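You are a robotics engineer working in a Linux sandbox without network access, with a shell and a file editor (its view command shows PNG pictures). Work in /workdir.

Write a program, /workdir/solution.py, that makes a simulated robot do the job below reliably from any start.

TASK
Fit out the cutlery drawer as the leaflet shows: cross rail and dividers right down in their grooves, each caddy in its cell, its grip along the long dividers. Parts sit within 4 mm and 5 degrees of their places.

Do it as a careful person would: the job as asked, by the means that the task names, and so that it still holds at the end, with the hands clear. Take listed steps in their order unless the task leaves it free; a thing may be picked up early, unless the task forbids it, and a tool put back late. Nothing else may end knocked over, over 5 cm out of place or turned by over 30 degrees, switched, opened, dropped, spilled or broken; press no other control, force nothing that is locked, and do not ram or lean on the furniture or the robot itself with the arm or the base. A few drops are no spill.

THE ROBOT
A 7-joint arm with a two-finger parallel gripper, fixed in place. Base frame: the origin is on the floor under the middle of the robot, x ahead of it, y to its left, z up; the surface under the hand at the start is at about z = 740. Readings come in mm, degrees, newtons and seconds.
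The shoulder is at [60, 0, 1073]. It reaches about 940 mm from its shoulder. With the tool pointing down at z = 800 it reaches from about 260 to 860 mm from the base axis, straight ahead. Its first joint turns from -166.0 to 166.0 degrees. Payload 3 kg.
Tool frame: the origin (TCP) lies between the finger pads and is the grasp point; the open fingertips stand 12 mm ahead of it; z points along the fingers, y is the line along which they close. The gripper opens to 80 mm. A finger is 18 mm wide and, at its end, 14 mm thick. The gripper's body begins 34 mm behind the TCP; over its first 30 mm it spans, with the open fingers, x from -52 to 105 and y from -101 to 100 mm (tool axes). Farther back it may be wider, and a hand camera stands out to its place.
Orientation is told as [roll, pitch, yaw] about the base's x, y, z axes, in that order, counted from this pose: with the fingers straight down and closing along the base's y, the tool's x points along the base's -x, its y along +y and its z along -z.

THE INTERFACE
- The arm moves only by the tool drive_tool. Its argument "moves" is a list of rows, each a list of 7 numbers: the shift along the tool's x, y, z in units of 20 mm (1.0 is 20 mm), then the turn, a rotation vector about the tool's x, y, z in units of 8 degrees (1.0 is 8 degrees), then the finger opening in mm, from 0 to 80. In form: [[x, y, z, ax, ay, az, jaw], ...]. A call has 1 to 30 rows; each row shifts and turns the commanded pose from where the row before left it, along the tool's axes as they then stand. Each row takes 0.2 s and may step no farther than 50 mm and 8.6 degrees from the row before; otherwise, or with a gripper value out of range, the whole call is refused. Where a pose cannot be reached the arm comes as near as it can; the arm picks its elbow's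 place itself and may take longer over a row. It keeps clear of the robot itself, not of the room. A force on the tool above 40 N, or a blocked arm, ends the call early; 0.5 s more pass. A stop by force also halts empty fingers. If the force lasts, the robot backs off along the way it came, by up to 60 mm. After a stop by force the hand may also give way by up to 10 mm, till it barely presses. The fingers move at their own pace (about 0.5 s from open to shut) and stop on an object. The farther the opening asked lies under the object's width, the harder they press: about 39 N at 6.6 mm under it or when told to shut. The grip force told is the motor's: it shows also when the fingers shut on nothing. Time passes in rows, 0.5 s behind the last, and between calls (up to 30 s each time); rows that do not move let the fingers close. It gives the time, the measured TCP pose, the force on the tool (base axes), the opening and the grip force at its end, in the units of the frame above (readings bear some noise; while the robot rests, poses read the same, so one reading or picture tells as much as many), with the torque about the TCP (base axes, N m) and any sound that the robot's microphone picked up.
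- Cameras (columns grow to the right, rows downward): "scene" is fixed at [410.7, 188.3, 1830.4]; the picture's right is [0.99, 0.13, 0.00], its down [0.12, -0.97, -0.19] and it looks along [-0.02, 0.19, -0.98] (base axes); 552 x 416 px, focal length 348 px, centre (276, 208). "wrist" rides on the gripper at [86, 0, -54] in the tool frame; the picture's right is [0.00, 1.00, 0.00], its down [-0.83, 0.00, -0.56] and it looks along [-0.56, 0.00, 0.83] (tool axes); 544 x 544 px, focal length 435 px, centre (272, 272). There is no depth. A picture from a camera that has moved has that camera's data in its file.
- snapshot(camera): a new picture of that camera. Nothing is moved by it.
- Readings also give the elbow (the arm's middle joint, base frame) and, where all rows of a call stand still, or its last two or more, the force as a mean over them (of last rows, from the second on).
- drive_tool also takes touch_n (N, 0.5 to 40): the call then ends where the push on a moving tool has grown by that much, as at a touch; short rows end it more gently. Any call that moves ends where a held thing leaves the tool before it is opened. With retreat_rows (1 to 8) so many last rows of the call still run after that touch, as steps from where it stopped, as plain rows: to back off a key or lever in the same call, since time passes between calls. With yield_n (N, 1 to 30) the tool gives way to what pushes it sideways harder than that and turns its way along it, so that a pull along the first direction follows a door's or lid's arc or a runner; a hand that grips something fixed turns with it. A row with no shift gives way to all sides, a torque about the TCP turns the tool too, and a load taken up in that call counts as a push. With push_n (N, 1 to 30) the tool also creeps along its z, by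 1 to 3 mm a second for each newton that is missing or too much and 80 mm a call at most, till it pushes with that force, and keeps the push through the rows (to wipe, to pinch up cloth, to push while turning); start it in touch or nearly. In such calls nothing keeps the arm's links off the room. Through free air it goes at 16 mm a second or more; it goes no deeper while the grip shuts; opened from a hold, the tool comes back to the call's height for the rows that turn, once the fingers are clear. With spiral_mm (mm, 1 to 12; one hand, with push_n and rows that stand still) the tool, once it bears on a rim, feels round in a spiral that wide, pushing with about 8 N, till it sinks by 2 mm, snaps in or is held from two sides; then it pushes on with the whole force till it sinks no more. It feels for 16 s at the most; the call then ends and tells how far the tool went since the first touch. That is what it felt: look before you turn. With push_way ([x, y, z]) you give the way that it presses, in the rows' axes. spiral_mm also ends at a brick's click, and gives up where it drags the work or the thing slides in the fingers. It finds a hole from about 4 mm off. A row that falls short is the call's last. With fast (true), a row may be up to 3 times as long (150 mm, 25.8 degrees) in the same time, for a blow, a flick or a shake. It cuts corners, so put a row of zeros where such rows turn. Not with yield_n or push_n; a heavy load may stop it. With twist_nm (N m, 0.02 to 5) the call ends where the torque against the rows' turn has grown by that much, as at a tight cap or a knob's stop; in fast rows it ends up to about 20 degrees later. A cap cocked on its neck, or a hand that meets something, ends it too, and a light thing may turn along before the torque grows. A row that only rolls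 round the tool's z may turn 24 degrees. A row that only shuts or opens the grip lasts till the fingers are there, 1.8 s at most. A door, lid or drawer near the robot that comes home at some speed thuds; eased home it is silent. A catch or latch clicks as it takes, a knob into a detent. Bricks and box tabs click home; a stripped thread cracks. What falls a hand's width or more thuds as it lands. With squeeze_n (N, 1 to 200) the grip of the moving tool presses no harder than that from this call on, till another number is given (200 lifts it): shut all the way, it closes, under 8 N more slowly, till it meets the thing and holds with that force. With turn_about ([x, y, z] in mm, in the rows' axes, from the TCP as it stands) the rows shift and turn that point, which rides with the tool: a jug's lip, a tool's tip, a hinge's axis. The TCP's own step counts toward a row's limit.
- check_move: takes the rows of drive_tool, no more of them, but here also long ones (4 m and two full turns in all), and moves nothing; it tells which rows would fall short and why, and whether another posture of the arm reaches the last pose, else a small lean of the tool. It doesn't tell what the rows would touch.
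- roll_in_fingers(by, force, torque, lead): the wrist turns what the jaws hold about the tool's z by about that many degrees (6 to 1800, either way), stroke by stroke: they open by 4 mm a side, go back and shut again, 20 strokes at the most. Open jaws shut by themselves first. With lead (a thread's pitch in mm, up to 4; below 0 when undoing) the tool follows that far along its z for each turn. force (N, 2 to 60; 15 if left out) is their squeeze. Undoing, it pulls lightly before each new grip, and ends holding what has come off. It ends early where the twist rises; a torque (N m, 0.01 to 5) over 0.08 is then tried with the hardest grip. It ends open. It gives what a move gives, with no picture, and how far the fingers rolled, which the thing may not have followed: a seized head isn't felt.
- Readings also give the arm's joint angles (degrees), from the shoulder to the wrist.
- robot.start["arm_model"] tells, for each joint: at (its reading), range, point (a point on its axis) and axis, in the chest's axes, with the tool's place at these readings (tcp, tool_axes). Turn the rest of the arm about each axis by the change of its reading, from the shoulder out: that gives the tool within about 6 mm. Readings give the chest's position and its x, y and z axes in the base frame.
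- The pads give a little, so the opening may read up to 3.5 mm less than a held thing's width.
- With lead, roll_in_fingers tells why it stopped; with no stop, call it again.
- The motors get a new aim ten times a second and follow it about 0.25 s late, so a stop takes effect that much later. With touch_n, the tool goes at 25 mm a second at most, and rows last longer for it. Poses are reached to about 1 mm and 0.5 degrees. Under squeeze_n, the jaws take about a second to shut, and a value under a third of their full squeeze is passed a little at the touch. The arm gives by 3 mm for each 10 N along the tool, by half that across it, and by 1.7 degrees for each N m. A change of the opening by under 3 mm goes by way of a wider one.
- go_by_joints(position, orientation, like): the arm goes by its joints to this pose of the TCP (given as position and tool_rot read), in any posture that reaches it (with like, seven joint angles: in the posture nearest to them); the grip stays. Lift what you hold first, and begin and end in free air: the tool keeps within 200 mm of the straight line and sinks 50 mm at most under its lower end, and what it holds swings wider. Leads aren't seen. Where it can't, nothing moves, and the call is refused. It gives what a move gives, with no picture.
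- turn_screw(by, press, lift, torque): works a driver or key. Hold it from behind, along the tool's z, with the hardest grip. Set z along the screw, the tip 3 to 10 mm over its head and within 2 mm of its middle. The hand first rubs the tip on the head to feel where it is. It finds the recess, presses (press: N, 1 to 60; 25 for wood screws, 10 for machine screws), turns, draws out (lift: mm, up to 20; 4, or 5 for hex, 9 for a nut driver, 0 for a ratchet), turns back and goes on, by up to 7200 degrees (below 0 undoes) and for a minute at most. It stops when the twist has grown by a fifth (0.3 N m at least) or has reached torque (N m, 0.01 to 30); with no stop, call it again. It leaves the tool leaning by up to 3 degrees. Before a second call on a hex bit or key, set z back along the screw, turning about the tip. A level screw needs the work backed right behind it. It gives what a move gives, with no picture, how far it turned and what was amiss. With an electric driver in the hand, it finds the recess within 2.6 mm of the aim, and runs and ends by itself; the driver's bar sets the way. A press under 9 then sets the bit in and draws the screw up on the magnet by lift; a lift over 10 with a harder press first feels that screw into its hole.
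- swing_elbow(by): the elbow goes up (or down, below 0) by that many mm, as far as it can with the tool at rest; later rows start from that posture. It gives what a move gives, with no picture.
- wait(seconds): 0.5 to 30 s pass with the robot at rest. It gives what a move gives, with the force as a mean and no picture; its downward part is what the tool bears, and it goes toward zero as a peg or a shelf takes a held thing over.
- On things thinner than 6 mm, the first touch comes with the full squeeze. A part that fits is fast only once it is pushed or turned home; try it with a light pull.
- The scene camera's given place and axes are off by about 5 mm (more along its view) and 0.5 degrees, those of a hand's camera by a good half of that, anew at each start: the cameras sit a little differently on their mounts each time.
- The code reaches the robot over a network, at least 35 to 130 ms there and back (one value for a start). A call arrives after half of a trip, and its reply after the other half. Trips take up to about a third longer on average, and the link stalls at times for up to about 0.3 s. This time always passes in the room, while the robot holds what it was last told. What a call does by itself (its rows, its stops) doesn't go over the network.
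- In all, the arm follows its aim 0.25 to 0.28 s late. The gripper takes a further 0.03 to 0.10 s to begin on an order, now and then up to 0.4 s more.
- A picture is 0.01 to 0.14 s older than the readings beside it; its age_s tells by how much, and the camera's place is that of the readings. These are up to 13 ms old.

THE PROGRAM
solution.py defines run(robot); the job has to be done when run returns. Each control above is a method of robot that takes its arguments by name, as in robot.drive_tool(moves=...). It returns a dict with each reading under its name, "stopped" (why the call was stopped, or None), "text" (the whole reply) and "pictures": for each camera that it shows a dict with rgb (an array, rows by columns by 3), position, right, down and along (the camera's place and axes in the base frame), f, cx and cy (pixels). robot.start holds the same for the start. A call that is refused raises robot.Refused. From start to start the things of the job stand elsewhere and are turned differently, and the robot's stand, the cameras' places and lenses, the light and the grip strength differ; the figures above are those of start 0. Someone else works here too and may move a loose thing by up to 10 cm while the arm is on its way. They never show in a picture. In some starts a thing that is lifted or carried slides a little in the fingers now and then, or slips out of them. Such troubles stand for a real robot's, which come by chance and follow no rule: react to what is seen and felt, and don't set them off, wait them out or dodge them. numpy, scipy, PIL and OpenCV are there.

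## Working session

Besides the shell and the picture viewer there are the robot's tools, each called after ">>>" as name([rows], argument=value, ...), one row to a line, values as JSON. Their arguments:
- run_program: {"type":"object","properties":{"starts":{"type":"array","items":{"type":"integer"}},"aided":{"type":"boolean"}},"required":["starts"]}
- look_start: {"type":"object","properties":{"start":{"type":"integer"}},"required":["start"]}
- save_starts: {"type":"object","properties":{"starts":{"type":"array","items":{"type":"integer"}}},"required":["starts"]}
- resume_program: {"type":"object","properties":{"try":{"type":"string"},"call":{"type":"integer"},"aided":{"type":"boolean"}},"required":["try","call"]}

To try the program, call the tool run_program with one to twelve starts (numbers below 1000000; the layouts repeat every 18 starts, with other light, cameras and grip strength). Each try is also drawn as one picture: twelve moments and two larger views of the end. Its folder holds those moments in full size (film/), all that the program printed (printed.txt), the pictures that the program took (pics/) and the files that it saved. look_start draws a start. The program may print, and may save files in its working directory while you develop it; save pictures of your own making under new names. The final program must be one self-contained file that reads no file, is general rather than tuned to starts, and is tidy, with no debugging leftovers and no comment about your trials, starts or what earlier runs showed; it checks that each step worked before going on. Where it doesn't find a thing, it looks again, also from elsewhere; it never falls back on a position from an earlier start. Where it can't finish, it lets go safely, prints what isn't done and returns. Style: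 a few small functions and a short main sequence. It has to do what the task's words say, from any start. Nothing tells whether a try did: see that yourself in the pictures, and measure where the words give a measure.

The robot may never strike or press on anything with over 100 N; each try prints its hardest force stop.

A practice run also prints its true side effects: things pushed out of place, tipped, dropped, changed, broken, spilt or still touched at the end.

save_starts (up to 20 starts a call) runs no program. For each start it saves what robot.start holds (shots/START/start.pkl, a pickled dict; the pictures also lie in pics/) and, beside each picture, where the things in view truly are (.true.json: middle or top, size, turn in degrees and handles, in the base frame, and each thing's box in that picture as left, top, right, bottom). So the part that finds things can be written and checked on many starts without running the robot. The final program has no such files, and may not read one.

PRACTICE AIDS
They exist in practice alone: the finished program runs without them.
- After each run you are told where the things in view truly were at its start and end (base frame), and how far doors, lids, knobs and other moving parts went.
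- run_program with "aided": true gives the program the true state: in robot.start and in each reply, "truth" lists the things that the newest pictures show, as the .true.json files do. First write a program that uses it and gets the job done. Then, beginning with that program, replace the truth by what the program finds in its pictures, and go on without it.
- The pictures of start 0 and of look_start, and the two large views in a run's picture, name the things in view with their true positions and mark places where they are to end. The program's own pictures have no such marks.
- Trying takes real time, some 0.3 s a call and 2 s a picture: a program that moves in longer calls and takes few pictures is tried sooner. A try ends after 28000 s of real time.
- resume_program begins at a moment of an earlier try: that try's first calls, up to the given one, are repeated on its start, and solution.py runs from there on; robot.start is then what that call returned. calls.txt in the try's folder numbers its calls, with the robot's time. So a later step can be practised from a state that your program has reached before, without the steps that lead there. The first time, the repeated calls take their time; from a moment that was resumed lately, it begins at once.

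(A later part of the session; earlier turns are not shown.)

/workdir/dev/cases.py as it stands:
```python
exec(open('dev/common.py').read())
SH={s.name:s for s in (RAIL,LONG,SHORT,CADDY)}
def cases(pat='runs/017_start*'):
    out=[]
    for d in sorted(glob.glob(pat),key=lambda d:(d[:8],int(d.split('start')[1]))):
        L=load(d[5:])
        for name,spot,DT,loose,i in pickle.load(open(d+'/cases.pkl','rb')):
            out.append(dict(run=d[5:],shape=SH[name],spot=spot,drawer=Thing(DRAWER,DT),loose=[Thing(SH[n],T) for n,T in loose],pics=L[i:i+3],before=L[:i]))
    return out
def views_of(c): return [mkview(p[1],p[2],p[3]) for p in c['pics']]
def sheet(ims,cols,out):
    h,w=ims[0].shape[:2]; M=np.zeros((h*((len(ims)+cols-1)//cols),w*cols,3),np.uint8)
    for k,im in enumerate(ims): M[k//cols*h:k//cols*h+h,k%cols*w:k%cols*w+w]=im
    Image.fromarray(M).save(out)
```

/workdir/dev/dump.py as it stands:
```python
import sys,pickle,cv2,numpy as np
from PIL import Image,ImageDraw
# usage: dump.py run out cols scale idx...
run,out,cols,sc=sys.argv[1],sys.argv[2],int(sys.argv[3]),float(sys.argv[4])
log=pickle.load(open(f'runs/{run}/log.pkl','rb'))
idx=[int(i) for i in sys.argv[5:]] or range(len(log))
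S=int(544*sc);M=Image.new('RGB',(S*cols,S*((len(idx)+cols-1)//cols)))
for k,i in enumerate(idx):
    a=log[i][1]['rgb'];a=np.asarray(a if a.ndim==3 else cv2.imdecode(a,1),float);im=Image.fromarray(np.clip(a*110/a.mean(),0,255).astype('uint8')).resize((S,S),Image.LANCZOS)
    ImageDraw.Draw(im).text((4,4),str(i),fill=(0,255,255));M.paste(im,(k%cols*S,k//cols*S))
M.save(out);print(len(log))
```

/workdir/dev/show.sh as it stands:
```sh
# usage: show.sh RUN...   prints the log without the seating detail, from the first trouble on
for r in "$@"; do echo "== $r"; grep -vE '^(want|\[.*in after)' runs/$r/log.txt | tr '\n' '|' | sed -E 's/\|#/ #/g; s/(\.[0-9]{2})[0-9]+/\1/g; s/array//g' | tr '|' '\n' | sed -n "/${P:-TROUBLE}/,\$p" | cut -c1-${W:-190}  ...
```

>>> run_program(starts=[39,40,41,42,43,44,45,46,47,48,49,50], aided=true)

```text
start 39: the program ran to its end; ended at 1047 s after 634 calls; force stops 0; side effects: none; picture: runs/039_start39/film.png
truly, at the start (base frame, mm): cutlery drawer box middle [389.0, 428.0, 782.0], turned -43.0 degrees; notched cross rail middle [195.0, 564.0, 774.0], turned 45.0 degrees; long divider middle [89.0, 671.0, 774.0], turned 45.0 degrees; long divider middle [124.0, 636.0, 774.0], turned 45.0 degrees; long divider middle [160.0, 600.0, 774.0], turned 45.0 degrees; short divider middle [488.0, 141.0, 774.0], turned 45.0 degrees; short divider middle [544.0, 85.0, 774.0], turned 45.0 degrees; green caddy middle [528.0, 212.0, 775.0], turned 123.0 degrees; white caddy middle [651.0, 102.0, 775.0], turned 126.0 degrees; white caddy middle [614.0, 355.0, 775.0], turned 14.0 degrees; green caddy middle [769.0, 245.0, 772.0], turned -152.0 degrees; cutlery drawer parts board middle [590.0, 187.0, 752.0], turned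 -45.0 degrees; cutlery drawer leaflet middle [631.0, 681.0, 873.0], turned -42.0 degrees; cutlery drawer parts board middle [142.0, 618.0, 752.0], turned -45.0 degrees
truly, at the end (base frame, mm): cutlery drawer box middle [389.0, 428.0, 782.0], turned -43.0 degrees; notched cross rail middle [453.0, 497.0, 773.0], turned 137.0 degrees; long divider middle [455.0, 402.0, 773.0], turned 47.0 degrees; long divider middle [358.0, 492.0, 773.0], turned 47.0 degrees; long divider middle [407.0, 446.0, 773.0], turned 47.0 degrees; short divider middle [356.0, 439.0, 773.0], turned 137.0 degrees; short divider middle [404.0, 395.0, 773.0], turned 137.0 degrees; green caddy middle [405.0, 590.0, 774.0], turned 137.0 degrees; white caddy middle [502.0, 500.0, 774.0], turned 137.0 degrees; white caddy middle [453.0, 545.0, 774.0], turned -43.0 degrees; green caddy middle [549.0, 455.0, 774.0], turned 137.0 degrees; cutlery drawer parts board middle [140.0, 619.0, 752.0], turned -46.0 degrees; cutlery drawer leaflet middle [631.0, 681.0, 873.0], turned -42.0 degrees; cutlery drawer parts board middle [590.0, 188.0, 752.0], turned -45.0 degrees
truly, parts that move: brown spares box left lid wing turns from 90 (shut) to 0 (open) degrees: 0 at the start, 0 to 0 on the way, 0 at the end; brown spares box tuck flap turns from 90 (shut) to 0 (open) degrees: -0 at the start, -0 to -0 on the way, -0 at the end; brown spares box lid turns from 90 (shut) to 0 (open) degrees: -0 at the start, -0 to -0 on the way, -0 at the end
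10 seated; [" isn't the drawer", " isn't the drawer", 'arm was stopped: stopped in row 7: the']

start 40: the program ran to its end; ended at 853 s after 529 calls; force stops 0; side effects: none; picture: runs/039_start40/film.png
truly, at the start (base frame, mm): cutlery drawer box middle [299.0, 410.0, 782.0], turned -44.0 degrees; notched cross rail middle [109.0, 551.0, 774.0], turned 44.0 degrees; long divider middle [4.0, 658.0, 774.0], turned 44.0 degrees; long divider middle [39.0, 622.0, 774.0], turned 44.0 degrees; long divider middle [74.0, 586.0, 774.0], turned 44.0 degrees; short divider middle [425.0, 121.0, 774.0], turned 46.0 degrees; short divider middle [483.0, 66.0, 774.0], turned 46.0 degrees; green caddy middle [511.0, 206.0, 775.0], turned 135.0 degrees; white caddy middle [654.0, 91.0, 772.0], turned 36.0 degrees; white caddy middle [497.0, 294.0, 775.0], turned -50.0 degrees; green caddy middle [653.0, 213.0, 775.0], turned 62.0 degrees; cutlery drawer parts board middle [57.0, 604.0, 752.0], turned -46.0 degrees
truly, at the end (base frame, mm): cutlery drawer box middle [299.0, 410.0, 782.0], turned -44.0 degrees; notched cross rail middle [364.0, 477.0, 773.0], turned 136.0 degrees; long divider middle [364.0, 382.0, 773.0], turned 46.0 degrees; long divider middle [270.0, 474.0, 773.0], turned 46.0 degrees; long divider middle [316.0, 428.0, 773.0], turned 46.0 degrees; short divider middle [266.0, 423.0, 773.0], turned 135.0 degrees; short divider middle [312.0, 377.0, 773.0], turned 136.0 degrees; green caddy middle [460.0, 433.0, 774.0], turned 136.0 degrees; white caddy middle [413.0, 480.0, 774.0], turned 135.0 degrees; white caddy middle [365.0, 526.0, 774.0], turned -44.0 degrees; green caddy middle [317.0, 571.0, 774.0], turned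 136.0 degrees; cutlery drawer parts board middle [56.0, 605.0, 752.0], turned -46.0 degrees; cutlery drawer parts board middle [527.0, 170.0, 752.0], turned -44.0 degrees; cutlery drawer leaflet middle [586.0, 657.0, 873.0], turned -53.0 degrees
truly, parts that move: brown spares box left lid wing turns from 90 (shut) to 0 (open) degrees: 0 at the start, 0 to 0 on the way, 0 at the end; brown spares box tuck flap turns from 90 (shut) to 0 (open) degrees: -0 at the start, -0 to -0 on the way, -0 at the end; brown spares box left back ear turns from 90 (shut) to 0 (open) degrees: 0 at the start, 0 to 0 on the way, 0 at the end
10 seated; []

start 41: the program ran to its end; ended at 814 s after 502 calls; force stops 1, the hardest at 40 N; side effects: none; picture: runs/039_start41/film.png
truly, at the start (base frame, mm): cutlery drawer box middle [383.0, 489.0, 782.0], turned -42.0 degrees; notched cross rail middle [200.0, 644.0, 774.0], turned 44.0 degrees; long divider middle [95.0, 751.0, 774.0], turned 44.0 degrees; long divider middle [130.0, 715.0, 774.0], turned 44.0 degrees; long divider middle [165.0, 680.0, 774.0], turned 44.0 degrees; short divider middle [488.0, 212.0, 774.0], turned 45.0 degrees; short divider middle [544.0, 156.0, 774.0], turned 45.0 degrees; green caddy middle [549.0, 327.0, 775.0], turned -146.0 degrees; white caddy middle [653.0, 195.0, 775.0], turned -73.0 degrees; white caddy middle [656.0, 450.0, 771.0], turned -90.0 degrees; green caddy middle [744.0, 290.0, 775.0], turned 93.0 degrees; cutlery drawer parts board middle [590.0, 258.0, 752.0], turned -45.0 degrees
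truly, at the end (base frame, mm): cutlery drawer box middle [383.0, 490.0, 782.0], turned -42.0 degrees; notched cross rail middle [444.0, 560.0, 773.0], turned 139.0 degrees; long divider middle [449.0, 466.0, 773.0], turned 48.0 degrees; long divider middle [350.0, 553.0, 773.0], turned 48.0 degrees; long divider middle [400.0, 509.0, 773.0], turned 48.0 degrees; short divider middle [348.0, 502.0, 773.0], turned 138.0 degrees; short divider middle [398.0, 458.0, 773.0], turned 139.0 degrees; green caddy middle [394.0, 652.0, 774.0], turned 138.0 degrees; white caddy middle [493.0, 565.0, 774.0], turned -41.0 degrees; white caddy middle [443.0, 609.0, 774.0], turned -41.0 degrees; green caddy middle [542.0, 521.0, 774.0], turned 138.0 degrees; cutlery drawer leaflet middle [653.0, 667.0, 873.0], turned -45.0 degrees; cutlery drawer parts board middle [147.0, 698.0, 752.0], turned -46.0 degrees; cutlery drawer parts board middle [591.0, 258.0, 752.0], turned -45.0 degrees
truly, parts that move: brown spares box left lid wing turns from 90 (shut) to 0 (open) degrees: 0 at the start, 0 to 0 on the way, 0 at the end; brown spares box tuck flap turns from 90 (shut) to 0 (open) degrees: -0 at the start, -0 to -0 on the way, -0 at the end; brown spares box left back ear turns from 90 (shut) to 0 (open) degrees: 0 at the start, 0 to 0 on the way, 0 at the end; brown spares box lid turns from 90 (shut) to 0 (open) degrees: -0 at the start, -0 to -0 on the way, -0 at the end
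10 seated; []

start 42: the program ran to its end; ended at 815 s after 517 calls; force stops 0; side effects: none; picture: runs/039_start42/film.png
truly, at the start (base frame, mm): cutlery drawer box middle [260.0, 443.0, 782.0], turned -44.0 degrees; notched cross rail middle [136.0, 651.0, 774.0], turned 49.0 degrees; long divider middle [23.0, 750.0, 774.0], turned 49.0 degrees; long divider middle [61.0, 717.0, 774.0], turned 49.0 degrees; long divider middle [98.0, 684.0, 774.0], turned 49.0 degrees; short divider middle [405.0, 125.0, 774.0], turned 52.0 degrees; short divider middle [468.0, 76.0, 774.0], turned 52.0 degrees; green caddy middle [478.0, 188.0, 775.0], turned 91.0 degrees; white caddy middle [600.0, 236.0, 775.0], turned -65.0 degrees; white caddy middle [497.0, 348.0, 775.0], turned -161.0 degrees; green caddy middle [645.0, 337.0, 766.0], turned -100.0 degrees
truly, at the end (base frame, mm): cutlery drawer box middle [260.0, 444.0, 782.0], turned -44.0 degrees; notched cross rail middle [324.0, 511.0, 773.0], turned 136.0 degrees; long divider middle [325.0, 417.0, 773.0], turned 46.0 degrees; long divider middle [230.0, 507.0, 773.0], turned 46.0 degrees; long divider middle [277.0, 462.0, 773.0], turned 46.0 degrees; short divider middle [226.0, 456.0, 773.0], turned 136.0 degrees; short divider middle [274.0, 411.0, 773.0], turned 136.0 degrees; green caddy middle [277.0, 605.0, 774.0], turned 136.0 degrees; white caddy middle [372.0, 513.0, 774.0], turned -44.0 degrees; white caddy middle [326.0, 559.0, 774.0], turned 136.0 degrees; green caddy middle [420.0, 467.0, 774.0], turned -43.0 degrees; cutlery drawer parts board middle [79.0, 701.0, 752.0], turned -41.0 degrees; cutlery drawer leaflet middle [464.0, 749.0, 873.0], turned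 -51.0 degrees; cutlery drawer parts board middle [501.0, 183.0, 752.0], turned -38.0 degrees
truly, parts that move: brown spares box tuck flap turns from 90 (shut) to 0 (open) degrees: -0 at the start, -0 to -0 on the way, -0 at the end; brown spares box left lid wing turns from 90 (shut) to 0 (open) degrees: 0 at the start, 0 to 0 on the way, 0 at the end
10 seated; [" isn't the drawer"]

start 43: the program ran to its end; ended at 862 s after 523 calls; force stops 0; side effects: none; picture: runs/039_start43/film.png
truly, at the start (base frame, mm): cutlery drawer box middle [436.0, 625.0, 782.0], turned -45.0 degrees; notched cross rail middle [240.0, 758.0, 774.0], turned 52.0 degrees; long divider middle [122.0, 851.0, 774.0], turned 52.0 degrees; long divider middle [162.0, 820.0, 774.0], turned 52.0 degrees; long divider middle [201.0, 789.0, 774.0], turned 52.0 degrees; short divider middle [510.0, 311.0, 774.0], turned 43.0 degrees; short divider middle [564.0, 252.0, 774.0], turned 43.0 degrees; green caddy middle [587.0, 370.0, 775.0], turned 112.0 degrees; white caddy middle [659.0, 281.0, 775.0], turned -132.0 degrees; white caddy middle [622.0, 511.0, 775.0], turned 146.0 degrees; green caddy middle [716.0, 338.0, 775.0], turned 120.0 degrees
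truly, at the end (base frame, mm): cutlery drawer box middle [412.0, 597.0, 782.0], turned -47.0 degrees; notched cross rail middle [479.0, 661.0, 773.0], turned 133.0 degrees; long divider middle [475.0, 567.0, 773.0], turned 43.0 degrees; long divider middle [384.0, 663.0, 773.0], turned 43.0 degrees; long divider middle [430.0, 615.0, 773.0], turned 44.0 degrees; short divider middle [378.0, 612.0, 773.0], turned 134.0 degrees; short divider middle [423.0, 564.0, 773.0], turned 133.0 degrees; green caddy middle [436.0, 759.0, 774.0], turned -47.0 degrees; white caddy middle [527.0, 662.0, 774.0], turned -47.0 degrees; white caddy middle [482.0, 709.0, 774.0], turned 134.0 degrees; green caddy middle [571.0, 614.0, 774.0], turned 134.0 degrees; cutlery drawer parts board middle [181.0, 805.0, 752.0], turned -38.0 degrees; cutlery drawer parts board middle [614.0, 353.0, 752.0], turned -47.0 degrees; cutlery drawer leaflet middle [624.0, 906.0, 873.0], turned -45.0 degrees
truly, parts that move: brown spares box left lid wing turns from 90 (shut) to 0 (open) degrees: 0 at the start, 0 to 0 on the way, 0 at the end
10 seated; []

start 44: the program ran to its end; ended at 896 s after 547 calls; force stops 0; side effects: none; picture: runs/039_start44/film.png
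truly, at the start (base frame, mm): cutlery drawer box middle [378.0, 419.0, 782.0], turned -44.0 degrees; notched cross rail middle [225.0, 597.0, 774.0], turned 44.0 degrees; long divider middle [120.0, 705.0, 774.0], turned 44.0 degrees; long divider middle [155.0, 669.0, 774.0], turned 44.0 degrees; long divider middle [190.0, 633.0, 774.0], turned 44.0 degrees; short divider middle [488.0, 141.0, 774.0], turned 45.0 degrees; short divider middle [544.0, 85.0, 774.0], turned 45.0 degrees; green caddy middle [477.0, 204.0, 775.0], turned 151.0 degrees; white caddy middle [636.0, 108.0, 775.0], turned -111.0 degrees; white caddy middle [643.0, 328.0, 775.0], turned 11.0 degrees; green caddy middle [726.0, 182.0, 775.0], turned 158.0 degrees; cutlery drawer leaflet middle [623.0, 620.0, 873.0], turned -46.0 degrees; cutlery drawer parts board middle [173.0, 651.0, 752.0], turned -46.0 degrees
truly, at the end (base frame, mm): cutlery drawer box middle [378.0, 420.0, 782.0], turned -44.0 degrees; notched cross rail middle [443.0, 487.0, 773.0], turned 136.0 degrees; long divider middle [443.0, 392.0, 773.0], turned 46.0 degrees; long divider middle [349.0, 485.0, 773.0], turned 46.0 degrees; long divider middle [396.0, 439.0, 773.0], turned 46.0 degrees; short divider middle [345.0, 433.0, 773.0], turned 136.0 degrees; short divider middle [392.0, 387.0, 773.0], turned 135.0 degrees; green caddy middle [397.0, 581.0, 774.0], turned 136.0 degrees; white caddy middle [492.0, 490.0, 774.0], turned -44.0 degrees; white caddy middle [445.0, 536.0, 774.0], turned -44.0 degrees; green caddy middle [539.0, 443.0, 774.0], turned 136.0 degrees; cutlery drawer leaflet middle [623.0, 620.0, 873.0], turned -46.0 degrees; cutlery drawer parts board middle [174.0, 650.0, 752.0], turned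 -46.0 degrees; cutlery drawer parts board middle [590.0, 187.0, 752.0], turned -45.0 degrees
10 seated; [" isn't the drawer", " isn't the drawer", 'arm was stopped: stopped in row 7: the', 'arm was stopped: stopped in row 7: the']

start 45: the program ran to its end; ended at 840 s after 520 calls; force stops 0; side effects: none; picture: runs/039_start45/film.png
truly, at the start (base frame, mm): cutlery drawer box middle [271.0, 514.0, 782.0], turned -40.0 degrees; notched cross rail middle [106.0, 682.0, 774.0], turned 46.0 degrees; long divider middle [-2.0, 786.0, 774.0], turned 46.0 degrees; long divider middle [34.0, 751.0, 774.0], turned 46.0 degrees; long divider middle [70.0, 716.0, 774.0], turned 46.0 degrees; short divider middle [420.0, 216.0, 774.0], turned 51.0 degrees; short divider middle [483.0, 166.0, 774.0], turned 51.0 degrees; green caddy middle [447.0, 319.0, 775.0], turned -119.0 degrees; white caddy middle [595.0, 171.0, 775.0], turned -75.0 degrees; white caddy middle [539.0, 378.0, 775.0], turned -39.0 degrees; green caddy middle [687.0, 300.0, 775.0], turned 162.0 degrees; cutlery drawer parts board middle [52.0, 734.0, 752.0], turned -44.0 degrees
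truly, at the end (base frame, mm): cutlery drawer box middle [271.0, 515.0, 782.0], turned -40.0 degrees; notched cross rail middle [331.0, 586.0, 773.0], turned 140.0 degrees; long divider middle [338.0, 492.0, 773.0], turned 50.0 degrees; long divider middle [236.0, 576.0, 773.0], turned 50.0 degrees; long divider middle [287.0, 534.0, 773.0], turned 51.0 degrees; short divider middle [237.0, 524.0, 773.0], turned 140.0 degrees; short divider middle [287.0, 482.0, 773.0], turned 140.0 degrees; green caddy middle [429.0, 551.0, 774.0], turned -39.0 degrees; white caddy middle [378.0, 593.0, 774.0], turned -39.0 degrees; white caddy middle [326.0, 634.0, 774.0], turned -39.0 degrees; green caddy middle [276.0, 676.0, 774.0], turned 141.0 degrees; cutlery drawer parts board middle [52.0, 734.0, 752.0], turned -44.0 degrees; cutlery drawer leaflet middle [487.0, 805.0, 873.0], turned -37.0 degrees; cutlery drawer parts board middle [518.0, 273.0, 752.0], turned -39.0 degrees
truly, parts that move: brown spares box left lid wing turns from 90 (shut) to 0 (open) degrees: 0 at the start, 0 to 0 on the way, 0 at the end; brown spares box tuck flap turns from 90 (shut) to 0 (open) degrees: -0 at the start, -0 to -0 on the way, -0 at the end; brown spares box left back ear turns from 90 (shut) to 0 (open) degrees: 0 at the start, 0 to 0 on the way, 0 at the end; brown spares box lid turns from 90 (shut) to 0 (open) degrees: -0 at the start, -0 to -0 on the way, -0 at the end
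10 seated; []

start 46: the program ran to its end; ended at 1060 s after 595 calls; force stops 0; side effects: none; picture: runs/039_start46/film.png
truly, at the start (base frame, mm): cutlery drawer box middle [347.0, 510.0, 782.0], turned 139.0 degrees; notched cross rail middle [185.0, 700.0, 774.0], turned 48.0 degrees; long divider middle [73.0, 800.0, 774.0], turned 48.0 degrees; long divider middle [110.0, 767.0, 774.0], turned 48.0 degrees; long divider middle [147.0, 733.0, 774.0], turned 48.0 degrees; short divider middle [453.0, 247.0, 774.0], turned 45.0 degrees; short divider middle [509.0, 191.0, 774.0], turned 45.0 degrees; green caddy middle [520.0, 329.0, 775.0], turned -45.0 degrees; white caddy middle [585.0, 151.0, 775.0], turned -83.0 degrees; white caddy middle [587.0, 396.0, 775.0], turned -45.0 degrees; green caddy middle [677.0, 297.0, 775.0], turned -90.0 degrees
truly, at the end (base frame, mm): cutlery drawer box middle [348.0, 510.0, 782.0], turned 139.0 degrees; notched cross rail middle [287.0, 439.0, 773.0], turned 139.0 degrees; long divider middle [280.0, 534.0, 773.0], turned -131.0 degrees; long divider middle [381.0, 448.0, 773.0], turned -131.0 degrees; long divider middle [330.0, 491.0, 773.0], turned -131.0 degrees; short divider middle [382.0, 500.0, 773.0], turned 140.0 degrees; short divider middle [331.0, 543.0, 773.0], turned 139.0 degrees; green caddy middle [337.0, 348.0, 774.0], turned 140.0 degrees; white caddy middle [238.0, 435.0, 774.0], turned 139.0 degrees; white caddy middle [287.0, 392.0, 774.0], turned 139.0 degrees; green caddy middle [188.0, 477.0, 774.0], turned 139.0 degrees; cutlery drawer parts board middle [555.0, 294.0, 752.0], turned -45.0 degrees; cutlery drawer parts board middle [129.0, 750.0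, 752.0], turned -42.0 degrees; cutlery drawer leaflet middle [560.0, 747.0, 873.0], turned -42.0 degrees
truly, parts that move: brown spares box left lid wing turns from 90 (shut) to 0 (open) degrees: 0 at the start, 0 to 0 on the way, 0 at the end; brown spares box tuck flap turns from 90 (shut) to 0 (open) degrees: -0 at the start, -0 to -0 on the way, -0 at the end
10 seated; ['arm was stopped: stopped in row 8: the', 'arm was stopped: stopped in row 7: the']

start 47: the program ran to its end; ended at 1228 s after 747 calls; force stops 0; side effects: none; picture: runs/039_start47/film.png
truly, at the start (base frame, mm): cutlery drawer box middle [360.0, 540.0, 782.0], turned -43.0 degrees; notched cross rail middle [198.0, 710.0, 774.0], turned 43.0 degrees; long divider middle [95.0, 819.0, 774.0], turned 43.0 degrees; long divider middle [129.0, 783.0, 774.0], turned 43.0 degrees; long divider middle [163.0, 746.0, 774.0], turned 43.0 degrees; short divider middle [460.0, 227.0, 774.0], turned 51.0 degrees; short divider middle [522.0, 177.0, 774.0], turned 51.0 degrees; green caddy middle [482.0, 317.0, 775.0], turned -14.0 degrees; white caddy middle [568.0, 235.0, 775.0], turned -130.0 degrees; white caddy middle [552.0, 433.0, 775.0], turned -82.0 degrees; green caddy middle [679.0, 356.0, 775.0], turned 168.0 degrees; cutlery drawer parts board middle [556.0, 284.0, 752.0], turned -39.0 degrees
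truly, at the end (base frame, mm): cutlery drawer box middle [361.0, 540.0, 782.0], turned -43.0 degrees; notched cross rail middle [425.0, 608.0, 773.0], turned 137.0 degrees; long divider middle [426.0, 513.0, 773.0], turned 47.0 degrees; long divider middle [330.0, 603.0, 773.0], turned 47.0 degrees; long divider middle [378.0, 558.0, 773.0], turned 47.0 degrees; short divider middle [326.0, 551.0, 773.0], turned 137.0 degrees; short divider middle [375.0, 506.0, 773.0], turned 137.0 degrees; green caddy middle [378.0, 701.0, 774.0], turned -43.0 degrees; white caddy middle [473.0, 611.0, 774.0], turned -43.0 degrees; white caddy middle [426.0, 656.0, 774.0], turned -43.0 degrees; green caddy middle [521.0, 566.0, 774.0], turned 137.0 degrees; cutlery drawer parts board middle [143.0, 768.0, 752.0], turned -47.0 degrees; cutlery drawer leaflet middle [647.0, 749.0, 873.0], turned -56.0 degrees; cutlery drawer parts board middle [555.0, 285.0, 752.0], turned -39.0 degrees
truly, parts that move: brown spares box left lid wing turns from 90 (shut) to 0 (open) degrees: 0 at the start, 0 to 0 on the way, 0 at the end; brown spares box tuck flap turns from 90 (shut) to 0 (open) degrees: -0 at the start, -0 to -0 on the way, -0 at the end
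10 seated; ["cross rail won't go in", 'arm was stopped: stopped in row 10: th']

start 48: the program ran to its end; ended at 835 s after 511 calls; force stops 0; side effects: none; picture: runs/039_start48/film.png
truly, at the start (base frame, mm): cutlery drawer box middle [388.0, 424.0, 782.0], turned -46.0 degrees; notched cross rail middle [210.0, 564.0, 774.0], turned 46.0 degrees; long divider middle [103.0, 669.0, 774.0], turned 46.0 degrees; long divider middle [139.0, 634.0, 774.0], turned 46.0 degrees; long divider middle [174.0, 599.0, 774.0], turned 46.0 degrees; short divider middle [478.0, 138.0, 774.0], turned 45.0 degrees; short divider middle [534.0, 81.0, 774.0], turned 45.0 degrees; green caddy middle [541.0, 200.0, 775.0], turned -7.0 degrees; white caddy middle [610.0, 123.0, 775.0], turned -158.0 degrees; white caddy middle [651.0, 356.0, 771.0], turned 61.0 degrees; green caddy middle [752.0, 235.0, 774.0], turned 161.0 degrees; cutlery drawer parts board middle [581.0, 184.0, 752.0], turned -45.0 degrees
truly, at the end (base frame, mm): cutlery drawer box middle [388.0, 425.0, 782.0], turned -46.0 degrees; notched cross rail middle [455.0, 490.0, 773.0], turned 134.0 degrees; long divider middle [452.0, 396.0, 773.0], turned 44.0 degrees; long divider middle [360.0, 490.0, 773.0], turned 44.0 degrees; long divider middle [406.0, 443.0, 773.0], turned 44.0 degrees; short divider middle [355.0, 439.0, 773.0], turned 135.0 degrees; short divider middle [400.0, 392.0, 773.0], turned 134.0 degrees; green caddy middle [412.0, 585.0, 774.0], turned -46.0 degrees; white caddy middle [504.0, 492.0, 774.0], turned 134.0 degrees; white caddy middle [457.0, 538.0, 774.0], turned 134.0 degrees; green caddy middle [549.0, 443.0, 774.0], turned 134.0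 degrees; cutlery drawer parts board middle [156.0, 616.0, 752.0], turned -44.0 degrees; cutlery drawer leaflet middle [647.0, 628.0, 873.0], turned -45.0 degrees; cutlery drawer parts board middle [581.0, 183.0, 752.0], turned -45.0 degrees
truly, parts that move: brown spares box left lid wing turns from 90 (shut) to 0 (open) degrees: 0 at the start, 0 to 0 on the way, 0 at the end; brown spares box tuck flap turns from 90 (shut) to 0 (open) degrees: -0 at the start, -0 to -0 on the way, -0 at the end; brown spares box lid turns from 90 (shut) to 0 (open) degrees: -0 at the start, -0 to -0 on the way, -0 at the end
10 seated; [" isn't the drawer"]

start 49: the program ran to its end; ended at 818 s after 514 calls; force stops 0; side effects: none; picture: runs/039_start49/film.png
truly, at the start (base frame, mm): cutlery drawer box middle [283.0, 453.0, 782.0], turned -45.0 degrees; notched cross rail middle [133.0, 607.0, 774.0], turned 45.0 degrees; long divider middle [27.0, 713.0, 774.0], turned 45.0 degrees; long divider middle [62.0, 678.0, 774.0], turned 45.0 degrees; long divider middle [97.0, 643.0, 774.0], turned 45.0 degrees; short divider middle [375.0, 168.0, 774.0], turned 39.0 degrees; short divider middle [425.0, 106.0, 774.0], turned 39.0 degrees; green caddy middle [447.0, 254.0, 775.0], turned -66.0 degrees; white caddy middle [512.0, 186.0, 775.0], turned 141.0 degrees; white caddy middle [509.0, 358.0, 775.0], turned -15.0 degrees; green caddy middle [676.0, 420.0, 766.0], turned 151.0 degrees; cutlery drawer parts board middle [80.0, 660.0, 752.0], turned -45.0 degrees
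truly, at the end (base frame, mm): cutlery drawer box middle [283.0, 452.0, 782.0], turned -45.0 degrees; notched cross rail middle [349.0, 518.0, 773.0], turned 135.0 degrees; long divider middle [347.0, 423.0, 773.0], turned 45.0 degrees; long divider middle [254.0, 517.0, 773.0], turned 45.0 degrees; long divider middle [301.0, 470.0, 773.0], turned 45.0 degrees; short divider middle [250.0, 465.0, 773.0], turned 135.0 degrees; short divider middle [296.0, 418.0, 773.0], turned 134.0 degrees; green caddy middle [305.0, 613.0, 774.0], turned -45.0 degrees; white caddy middle [399.0, 520.0, 774.0], turned 135.0 degrees; white caddy middle [352.0, 566.0, 774.0], turned -45.0 degrees; green caddy middle [444.0, 472.0, 774.0], turned 134.0 degrees; cutlery drawer parts board middle [80.0, 660.0, 752.0], turned -45.0 degrees; cutlery drawer parts board middle [482.0, 203.0, 752.0], turned -51.0 degrees; cutlery drawer leaflet middle [547.0, 710.0, 873.0], turned -43.0 degrees
truly, parts that move: brown spares box tuck flap turns from 90 (shut) to 0 (open) degrees: -0 at the start, -0 to -0 on the way, -0 at the end; brown spares box left lid wing turns from 90 (shut) to 0 (open) degrees: 0 at the start, 0 to 0 on the way, 0 at the end
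10 seated; []

start 50: the program ran to its end; ended at 1106 s after 645 calls; force stops 0; side effects: none; picture: runs/039_start50/film.png
truly, at the start (base frame, mm): cutlery drawer box middle [463.0, 495.0, 782.0], turned -46.0 degrees; notched cross rail middle [309.0, 678.0, 774.0], turned 50.0 degrees; long divider middle [195.0, 776.0, 774.0], turned 50.0 degrees; long divider middle [233.0, 743.0, 774.0], turned 50.0 degrees; long divider middle [271.0, 711.0, 774.0], turned 50.0 degrees; short divider middle [541.0, 206.0, 774.0], turned 42.0 degrees; short divider middle [594.0, 146.0, 774.0], turned 42.0 degrees; green caddy middle [578.0, 293.0, 775.0], turned -93.0 degrees; white caddy middle [724.0, 129.0, 773.0], turned 180.0 degrees; white caddy middle [653.0, 379.0, 775.0], turned -107.0 degrees; green caddy middle [840.0, 401.0, 766.0], turned 48.0 degrees; cutlery drawer parts board middle [646.0, 246.0, 752.0], turned -48.0 degrees
truly, at the end (base frame, mm): cutlery drawer box middle [463.0, 495.0, 782.0], turned -46.0 degrees; notched cross rail middle [530.0, 561.0, 773.0], turned 134.0 degrees; long divider middle [527.0, 466.0, 773.0], turned 44.0 degrees; long divider middle [436.0, 561.0, 773.0], turned 44.0 degrees; long divider middle [482.0, 514.0, 773.0], turned 44.0 degrees; short divider middle [430.0, 509.0, 773.0], turned 134.0 degrees; short divider middle [476.0, 462.0, 773.0], turned 133.0 degrees; green caddy middle [487.0, 656.0, 774.0], turned -46.0 degrees; white caddy middle [579.0, 562.0, 774.0], turned 134.0 degrees; white caddy middle [533.0, 609.0, 774.0], turned -46.0 degrees; green caddy middle [624.0, 514.0, 774.0], turned 134.0 degrees; cutlery drawer parts board middle [252.0, 727.0, 752.0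], turned -40.0 degrees; cutlery drawer leaflet middle [736.0, 687.0, 873.0], turned -33.0 degrees; cutlery drawer parts board middle [647.0, 245.0, 752.0], turned -48.0 degrees
truly, parts that move: brown spares box left lid wing turns from 90 (shut) to 0 (open) degrees: 0 at the start, 0 to 0 on the way, 0 at the end; brown spares box tuck flap turns from 90 (shut) to 0 (open) degrees: -0 at the start, -0 to -0 on the way, -0 at the end; brown spares box lid turns from 90 (shut) to 0 (open) degrees: -0 at the start, -0 to -0 on the way, -0 at the end; brown spares box left back ear turns from 90 (shut) to 0 (open) degrees: 0 at the start, 0 to 0 on the way, 0 at the end
10 seated; ['fingers missed the caddy', 'caddy is out of reach', 'caddy is out of reach', 'caddy is out of reach', 'arm was stopped: stopped in row 10: th']
```

```bash
cd /workdir; ls runs/039_start39; cat runs/039_start39/printed.txt | head -5; for s in 39 44 46; do grep -B3 -A3 "arm was stopped" runs/039_start$s/log.txt | grep -v '^#' | cut -c1-230; echo; done
```

```text
calls.txt
cases.pkl
film
film.png
log.pkl
log.txt
pics
printed.txt
solution.py
10 seated; [" isn't the drawer", " isn't the drawer", 'arm was stopped: stopped in row 7: the']
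grip 8.1 [ 0. 0.3 0.1 0.1 -0. 0. ] [ 15.6 0. -27.7 0. 0.2 0. ]
stop stopped in row 7: the held thing left the tool; the commanded pose is now the measured one [-0.7 -0.4 0.7]
TROUBLE the arm was stopped: stopped in row 7: the held thing left the tool; the commanded pose is now the measured one ; width 0.0 fit 0.5
drawer 0.9 [-0.3 -0.2 0. 0. 0. -0. ]

grip 7.8 [-0.1 0.1 0. 0. -0. 0. ] [ 0.7 0. -28.3 0. -0.2 0. ]
stop stopped in row 7: the held thing left the tool; the commanded pose is now the measured one [-0.8 -1.2 1.6]
TROUBLE the arm was stopped: stopped in row 7: the held thing left the tool; the commanded pose is now the measured one ; width 0.0 fit 0.55
drawer 0.87 [ 0. -0. 0. 0. 0. 0.]
--
grip 3.4 [-0.1 -0.2 0.2 0. 0. -0. ] [ -0. 0. -45.5 0. -0. 0. ]
stop stopped in row 7: the held thing left the tool; the commanded pose is now the measured one [-0.2 -0.5 0.5]
TROUBLE the arm was stopped: stopped in row 7: the held thing left the tool; the commanded pose is now the measured one ; width 0.0 fit 0.68
drawer 0.8 [-0.1 0.1 0. 0. 0. 0. ]

grip 7.7 [-0.1 -0.1 -0.2 -0. 0. 0. ] [ 16.5 0. -29.4 0. -0.3 0. ]
stop stopped in row 8: the held thing left the tool; the commanded pose is now the measured one [1.8 0.1 0.8]
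TROUBLE the arm was stopped: stopped in row 8: the held thing left the tool; the commanded pose is now the measured one ; width 0.2 fit 0.54
drawer 0.88 [-0. 0.2 0. 0. 0. -0. ]
--
turn 8 6 0 [ 0. 0. 38. 0. 0. 180.] [ -0. -154. 84.5 0. 0. 0. ]
grip 7.9 [ 0.1 0.1 0.3 0.1 -0. -0.1] [ 0. 0. -38. -0. -0. -180.]
stop stopped in row 7: the held thing left the tool; the commanded pose is now the measured one [ 0. -0.4 0.7]
TROUBLE the arm was stopped: stopped in row 7: the held thing left the tool; the commanded pose is now the measured one ; width 0.0 fit 0.88
drawer 0.87 [ 0.1 0.1 0. 0. 0. -0. ]
```

```bash
cd /workdir; P=PART N=22 W=200 sh dev/show.sh 039_start47; grep -A45 -m1 '^want' runs/039_start47/log.txt | cut -c1-130 | awk 'NR%2'; P="missed" N=40 W=260 sh dev/show.sh 039_start50
```

```text
== 039_start47
PART cross rail wood
grip 8.1 [ 0.1 -0.2 0.2 -0. 0. 0. ] [ 15.4 0. -27.5 0. 0.2 0. ] #11 #12 #13
drawer 0.84 [ 0. -0.7 0. 0. 0. -0.1]
TROUBLE the cross rail won't go in ; width 8.1 fit 0.84 #14
in hand [ 1.9 0.2 -3.8 -0. -2.2 -0. ]
stop stopped in row 20: the force on the tool changed by as much as was asked; the commanded po [-0.1 0.5 0.6]
set down [-235.7 -14.2 8.8 -0.1 0. 86. ] #15
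close 1 True 0.89 [195.6 709.7 774.4] 0 moved [-0.4 -0. 0.2 0.1 -0.1 -0.3]
PART cross rail wood
grip 7.8 [ 0.2 -0.4 -0.1 -0. -0. 0.1] [ 16.5 0. -28.9 0. 0.2 0. ] #16 #17 #18
drawer 0.85 [ 0.9 0.2 0. 0. 0. -0.1]
seated [ 0.9 -1.4 -0.4 0.9 0.3 0. ] [0.4 0.1 3.3 0.4 0.1 2.6] #19 #20
drawer 0.87 [-0.2 0.3 0. 0. 0. 0. ]
inspect cross rail 0.9 [-0.6 -0.2 -0.9 0. -0. -0.2] #21 #22 #23
seek long divider [] [('lo', 'wo', 87, 53, ([161.7, 747.5, 774.4]), 0), ('lo', 'wo', 89, 55, ([127.8, 784.4, 774.5]), 0), ('lo', 'wo', 90, 56, ([ 94.1, 821.4, 773.5]), 0)] #24
close 1 True 0.82 [161.7 747.9 774.4] 0 moved [ 0.3 0.3 -0. 0. 0. -0. ]
PART long divider wood
grip 7.9 [ 0.3 -0.3 0.3 -0. 0. -0. ] [ -1.9 0. -28.7 0. -0. 0. ] #25 #26 #27
drawer 0.79 [-0.8 -0.4 0. 0. 0. -0.2]
seated [ 0.8 -2.5 -0.6 0.8 0.3 -0.5] [-0.2 -0.2 0. -0.2 0.2 1.6] #28 #29
drawer 0.86 [0.7 0.4 0. 0. 0. 0.2]
inspect long divider 0.86 [ 0.4 -0.5 -0.9 -0. -0.1 -0. ] #30
want [ 0. 0. 59.2 0. 0. 59.2] at [ 0.7 0.5 60.7 0.7 0.3 60.1] load [ 0.1 -0.2 -0. 0.1 0.2 0.2]
want [ 0.9 0. 57.7 0.9 0. 59.2] at [ 2. -1.2 58.3 2. 0.8 60.8] load [ 0.2 -0.4 0. 0.2 0.1 -0. ]
want [ 0.9 0. 54.7 0.9 0. 59.2] at [ 1.6 0.5 54.7 1.6 0.3 60. ] load [ 0.1 -0.1 -0.1 0.1 -0.2 0.2]
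want [ 0.9 0. 51.7 0.9 0. 59.2] at [-0.1 0.6 51.9 -0.2 0.4 59. ] load [ 0.3 -0.2 0.4 0.3 -0. 0.2]
want [ 0.9 0. 53.7 0.9 0. 59.2] at [ 0.1 -0.4 53.5 0. -0.6 58.3] load [ 0. -0.2 0. 0. -0.1 0.2]
want [ 1.4 0.7 52.2 1.4 0. 59.2] at [ 1.6 1.4 51.4 1.5 1.2 59.4] load [-0. -0.2 0.1 -0. 0.2 0.2]
want [ 1.4 0.7 49.2 1.4 0. 59.2] at [ 2.7 -0.3 48.7 2.5 -0.5 59.5] load [ 0.7 -0.1 0.5 0.7 -0. 0.1]
want [ 2.2 0.7 47.7 2.2 0. 59.2] at [ 2.7 0.1 48.6 2.5 0.4 59.4] load [ 1.2 -0.6 1. 1.2 -0.1 0.2]
want [ 2.6 0.7 47.7 2.6 0. 59.2] at [ 2.7 0.4 48.8 2.5 0.2 59.1] load [ 0.5 -0.4 0.5 0.5 -0.2 0.2]
want [ 0.3 0.7 46.4 0.3 0. 57.7] at [ 2.9 0.2 46.3 2.5 -0.5 60.7] load [3.1 0.4 1.1 3.1 0.1 0.4]
want [ 1.6 0.7 46.4 1.6 0. 57.7] at [ 2.9 0.2 46.1 2.5 -0. 59.6] load [ 1.9 -0.1 1.1 1.9 0. 0.2]
want [ 2.5 0.7 46.4 2.5 0. 57.7] at [ 2.9 0.7 45.9 2.5 0.9 59.9] load [ 1.5 -0.6 0.4 1.5 0.1 0.2]
want [ 2.8 0.7 46.4 2.8 0. 57.7] at [ 2.8 0.9 45.8 2.5 0.6 59.3] load [ 0.5 -0.5 0.2 0.5 -0.1 0.2]
want [ 2.8 0.7 46.4 2.8 0. 59.7] at [ 2.7 0.7 46.6 2.3 -0.8 60.1] load [ 0.7 -0. 0.2 0.7 -0. 0.3]
want [ 2.7 0.7 46.4 2.7 0.7 59.7] at [ 2.9 0.9 46.4 2.6 1.1 59.9] load [0.5 0. 0.3 0.5 0. 0. ]
want [ 2.7 0.7 46.4 2.7 0.7 56.7] at [ 2.6 0.8 46.6 2.4 1. 57.4] load [ 0.1 -0.4 0. 0.1 -0.2 0.4]
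want [ 2.7 0.7 46.4 2.7 0.7 58.7] at [ 2.8 0.5 46.8 2.5 0.8 58.9] load [ 0. -0.3 0. 0. 0.1 0.2]
want [ 2.2 0.7 46.4 2.2 -0.7 57.2] at [ 2.6 0.6 46.4 2.4 -1. 58.5] load [ 0.7 -0.2 -0.1 0.7 -0.1 0.1]
want [ 2.2 0.7 46.4 2.2 -0.7 59.2] at [ 2.7 0.8 47.5 2.5 -1.2 57.8] load [ 0. -0.2 0.1 0. -0. 0.2]
want [ 2.4 0.7 46.4 2.4 0. 59.2] at [ 2.5 -0.1 46. 2.2 -0.7 59.5] load [ 1.3 -0.7 0.6 1.3 0. 0.1]
want [ 2.4 0.7 46.4 2.4 0. 57.7] at [ 2.6 2. 46.5 2.4 0.8 56.8] load [ 0.1 -0. -0.2 0.1 0. -0.1]
want [ 2.4 0.7 46.4 2.4 0. 54.7] at [ 2.5 -0.7 46.1 2.3 -1.4 55.5] load [-0. -0.1 -0.1 -0. -0. 1.8]
want [ 1.9 0.7 46.4 1.9 0. 58.2] at [ 2.4 0.8 45.3 2.1 0.1 58.4] load [ 0.2 -0.3 -0. 0.2 -0.1 0.1]
== 039_start50
TROUBLE the fingers missed the caddy ; width 14.0 fit 0.7 #66 #67
drawer 0.86 [-0.1 -0.1 0. 0. 0. -0. ] #68 #69 #70
seek caddy ['green'] [('ca', 'gr', 69, 59, ([882. , 338.2, 766.3]), 0)] #71 #72 #73
close 3 True 0.74 [882.1 337.9 766.4] 0 moved [-0.4 -0. 0.1 -0.4 0.4 0.2]
PART caddy green
no turn
TROUBLE the caddy is out of reach ; width 80.0 fit 0.74 #74 #75 #76
seek caddy [] [('ca', 'gr', 69, 58, ([882.7, 337.9, 766.3]), 0), ('ca', 'wh', 73, 62, ([725. , 130.1, 773.2]), 11)] #77 #78 #79
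close 3 True 0.72 [882.2 337.9 766.2] 0 moved [ 0.3 0.2 -0.1 -0.3 0.2 0. ]
PART caddy green
no turn
TROUBLE the caddy is out of reach ; width 80.0 fit 0.72 #80 #81 #82
seek caddy [] [('ca', 'gr', 66, 60, ([882.5, 338.1, 766.5]), 0), ('ca', 'wh', 73, 59, ([725. , 130.3, 773.1]), 11)] #83 #84 #85
close 3 True 0.72 [881.9 337.7 766.4] 0 moved [ 0. 0.7 -0.2 0.2 0.4 0. ]
PART caddy green
no turn
TROUBLE the caddy is out of reach ; width 80.0 fit 0.72 #86 #87 #88
seek caddy [] [('ca', 'gr', 67, 57, ([882.5, 338.1, 766.2]), 0), ('ca', 'wh', 75, 61, ([724.7, 130. , 773.1]), 11)] #89 #90 #91
close 3 True 0.67 [881.8 337.6 766.8] 0 moved [ 0.2 0.8 0.7 -0.1 0. 0.2]
PART caddy green
turn 4 49 40 [ 6.4 0. 51.7 0. 40. 0. ] [-100. -154. 84.5 0. 0. 0. ]
grip 3.5 [-0.4 -1. 8.6 -0.1 0. -0. ] [ 28.3 0. -43.7 0. -40. 0. ]
stop stopped in row 14: the force on the tool changed by as much as was asked; the commanded po [0.1 0.4 0.4]
set down [-100. -154. 84.5 0. 0. 0. ] #92
close 1 True 0.7 [300.8 477.7 851.8] 0 moved [ 1. -0.7 0.4 0.1 -0.9 0.5]
PART caddy green
grip 3.5 [ 0. -0. -0.1 0. -0. 0. ] [ -0.2 0. -36. 0. -0. -180. ] #93 #94 #95
in hand [-0.4 0.2 -0.5 -0. 0.3 0. ]
drawer 0.76 [ 0. 0.2 0. 0. 0. -0.1]
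seated [-0.5 -0.2 -1.3 -0.5 -0.3 -1.1] [ 0.9 -0. 3.6 0.9 -0.2 4.6] #96 #97
drawer 0.88 [ 0.5 0.1 0. 0. 0. -0. ]
inspect caddy 0.84 [ 0.4 0.1 -0.4 -0.1 -0.3 -0.4] #98 #99 #100
seek caddy [] [('ca', 'wh', 71, 58, ([724.9, 130.3, 773. ]), 11)] #101
close 1 True 0.84 [725. 129. 774.2] 11 moved [-1.4 0.2 1.4 0.1 0.6 -0.7]
PART caddy white
grip 3.6 [-0. -0.2 0.3 0. -0. 0. ] [ 1.2 0. -35.4 0. -0.2 0. ] #102
stop stopped in row 10: the held thing left the tool; the commanded pose is now the measured on [-2.7 4.7 0.8]
TROUBLE the arm was stopped: stopped in row 10: the held thing left the tool; the commanded pose is now the measured one ; width 0.0 fit 0.84 #103 #104
drawer 0.86 [-0.2 0. 0. 0. 0. 0. ] #105 #106 #107
seek caddy ['white'] [('ca', 'wh', 90, 61, ([622.1, 256.2, 775.8]), 1)] #108
```

```bash
cd /workdir; grep -B12 -m1 "missed" runs/039_start50/log.txt | grep -v '^#\|^want' | cut -c1-330; cat dev/t_plan.py; python3 dev/dump.py 039_start50 /tmp/a.png 3 0.7 62 63 64 65 71 72
```

```text
seated [-0.2 0.2 -1.1 -0.2 0.3 -1.1] [-0.2 -0.3 2.4 -0.2 -0.5 4. ]
drawer 0.87 [-0. 0.3 0. 0. 0. 0.1]
inspect caddy 0.84 [-0.4 -0.2 -0.4 -0.1 0.2 0. ]
close 3 True 0.7 [840.4 402.2 765.9] 0 moved [ 0.1 -0.5 -1.7 -0.1 -0.2 0.3]
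PART caddy green
turn 59 30 30 [ 0. 21. 33.7 -23.5 -23.5 -87.8] [-100. -154. 84.5 -0. -0. -150. ]
stop stopped in row 3: the force on the tool changed by as much as was asked; the commanded pos [ 0. -0.2 0.9]
TROUBLE the fingers missed the caddy ; width 14.0 fit 0.7
exec(open('dev/cases.py').read())
import multiprocessing as mp
class Stub:
    wrench=np.zeros(6); stopped=None
    def go(s,H,**k): s.H=H
    move=go
    def can_follow(s,p): return all(map(reachable,p))
def job_for(DT,loose,placed=()):
    j=Job.__new__(Job); j.arm=Stub(); j.drawer=Thing(DRAWER,DT); j.table=DT[2,3]; j.placed=list(placed); j.loose=loose; j.chance=np.random.default_rng(0); j.held=j.lost=None; j.bumps=[]; j.dragged=0
    return j
def all_cases():
    out=[]
    for k in (0,6,9,12,15,18,21,29,32,8,10,19,22,25):
        run,name,DT,F=pickle.load(open(f'dev/case{k}.pkl','rb'))
        F=[Thing(SH[n],T,c) for n,T,c,ok in F if ok]; out.append((k,DT,F[-1],F[:-1]))
    return out+pickle.load(open('dev/more_cases.pkl','rb')) if glob.glob('dev/more_cases.pkl') else out
def one(i):
    k,DT,part,loose=all_cases()[i]
    if not isinstance(part,Thing): part,loose=Thing(SH[part[0]],part[1]),[Thing(SH[n],T) for n,T in loose]
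    t0=time.time(); placed=[]
    for sh,slots in PLAN:
        if sh is part.shape: break
        placed+=[Thing(sh,T) for _,T in slots]
    j=job_for(DT,loose,placed if k not in (8,22,25) and part.shape is not LONG else []); slot=dict(PLAN)[part.shape][0][1]
    rel=inv(DT)@Thing(part.shape,part.T).T; head='%s %s at %s tilt %d slope %d hd %d:'%(k,part.shape.name[:2],apply(inv(DT),part.middle()[None])[0].astype(int),tilt(part.T),np.degrees(np.arcsin(part.T[2,0])),heading(rel))
    if j.top_grip(part,slot) is not None: return head+' top grip'
    t=j.next_turn(part); turns=t and [t]
    if not turns:
        try: j.drag(part); return head+' DRAG %.0fs'%(time.time()-t0)
        except Trouble: pass
    return head+(' NONE' if not turns else ' '.join('[w%d %d>%d to %s]'%(w,tilt(H),tilt(T@inv(g)),(inv(DT)@T)[:3,3].astype(int)) for H,g,w,T in turns))+' %.0fs'%(time.time()-t0)
if __name__=='__main__':
  with mp.Pool(2) as P:
    for r in P.imap(one,[int(a) for a in sys.argv[1:]] or range(len(all_cases()))): print(r,flush=True)
114
```

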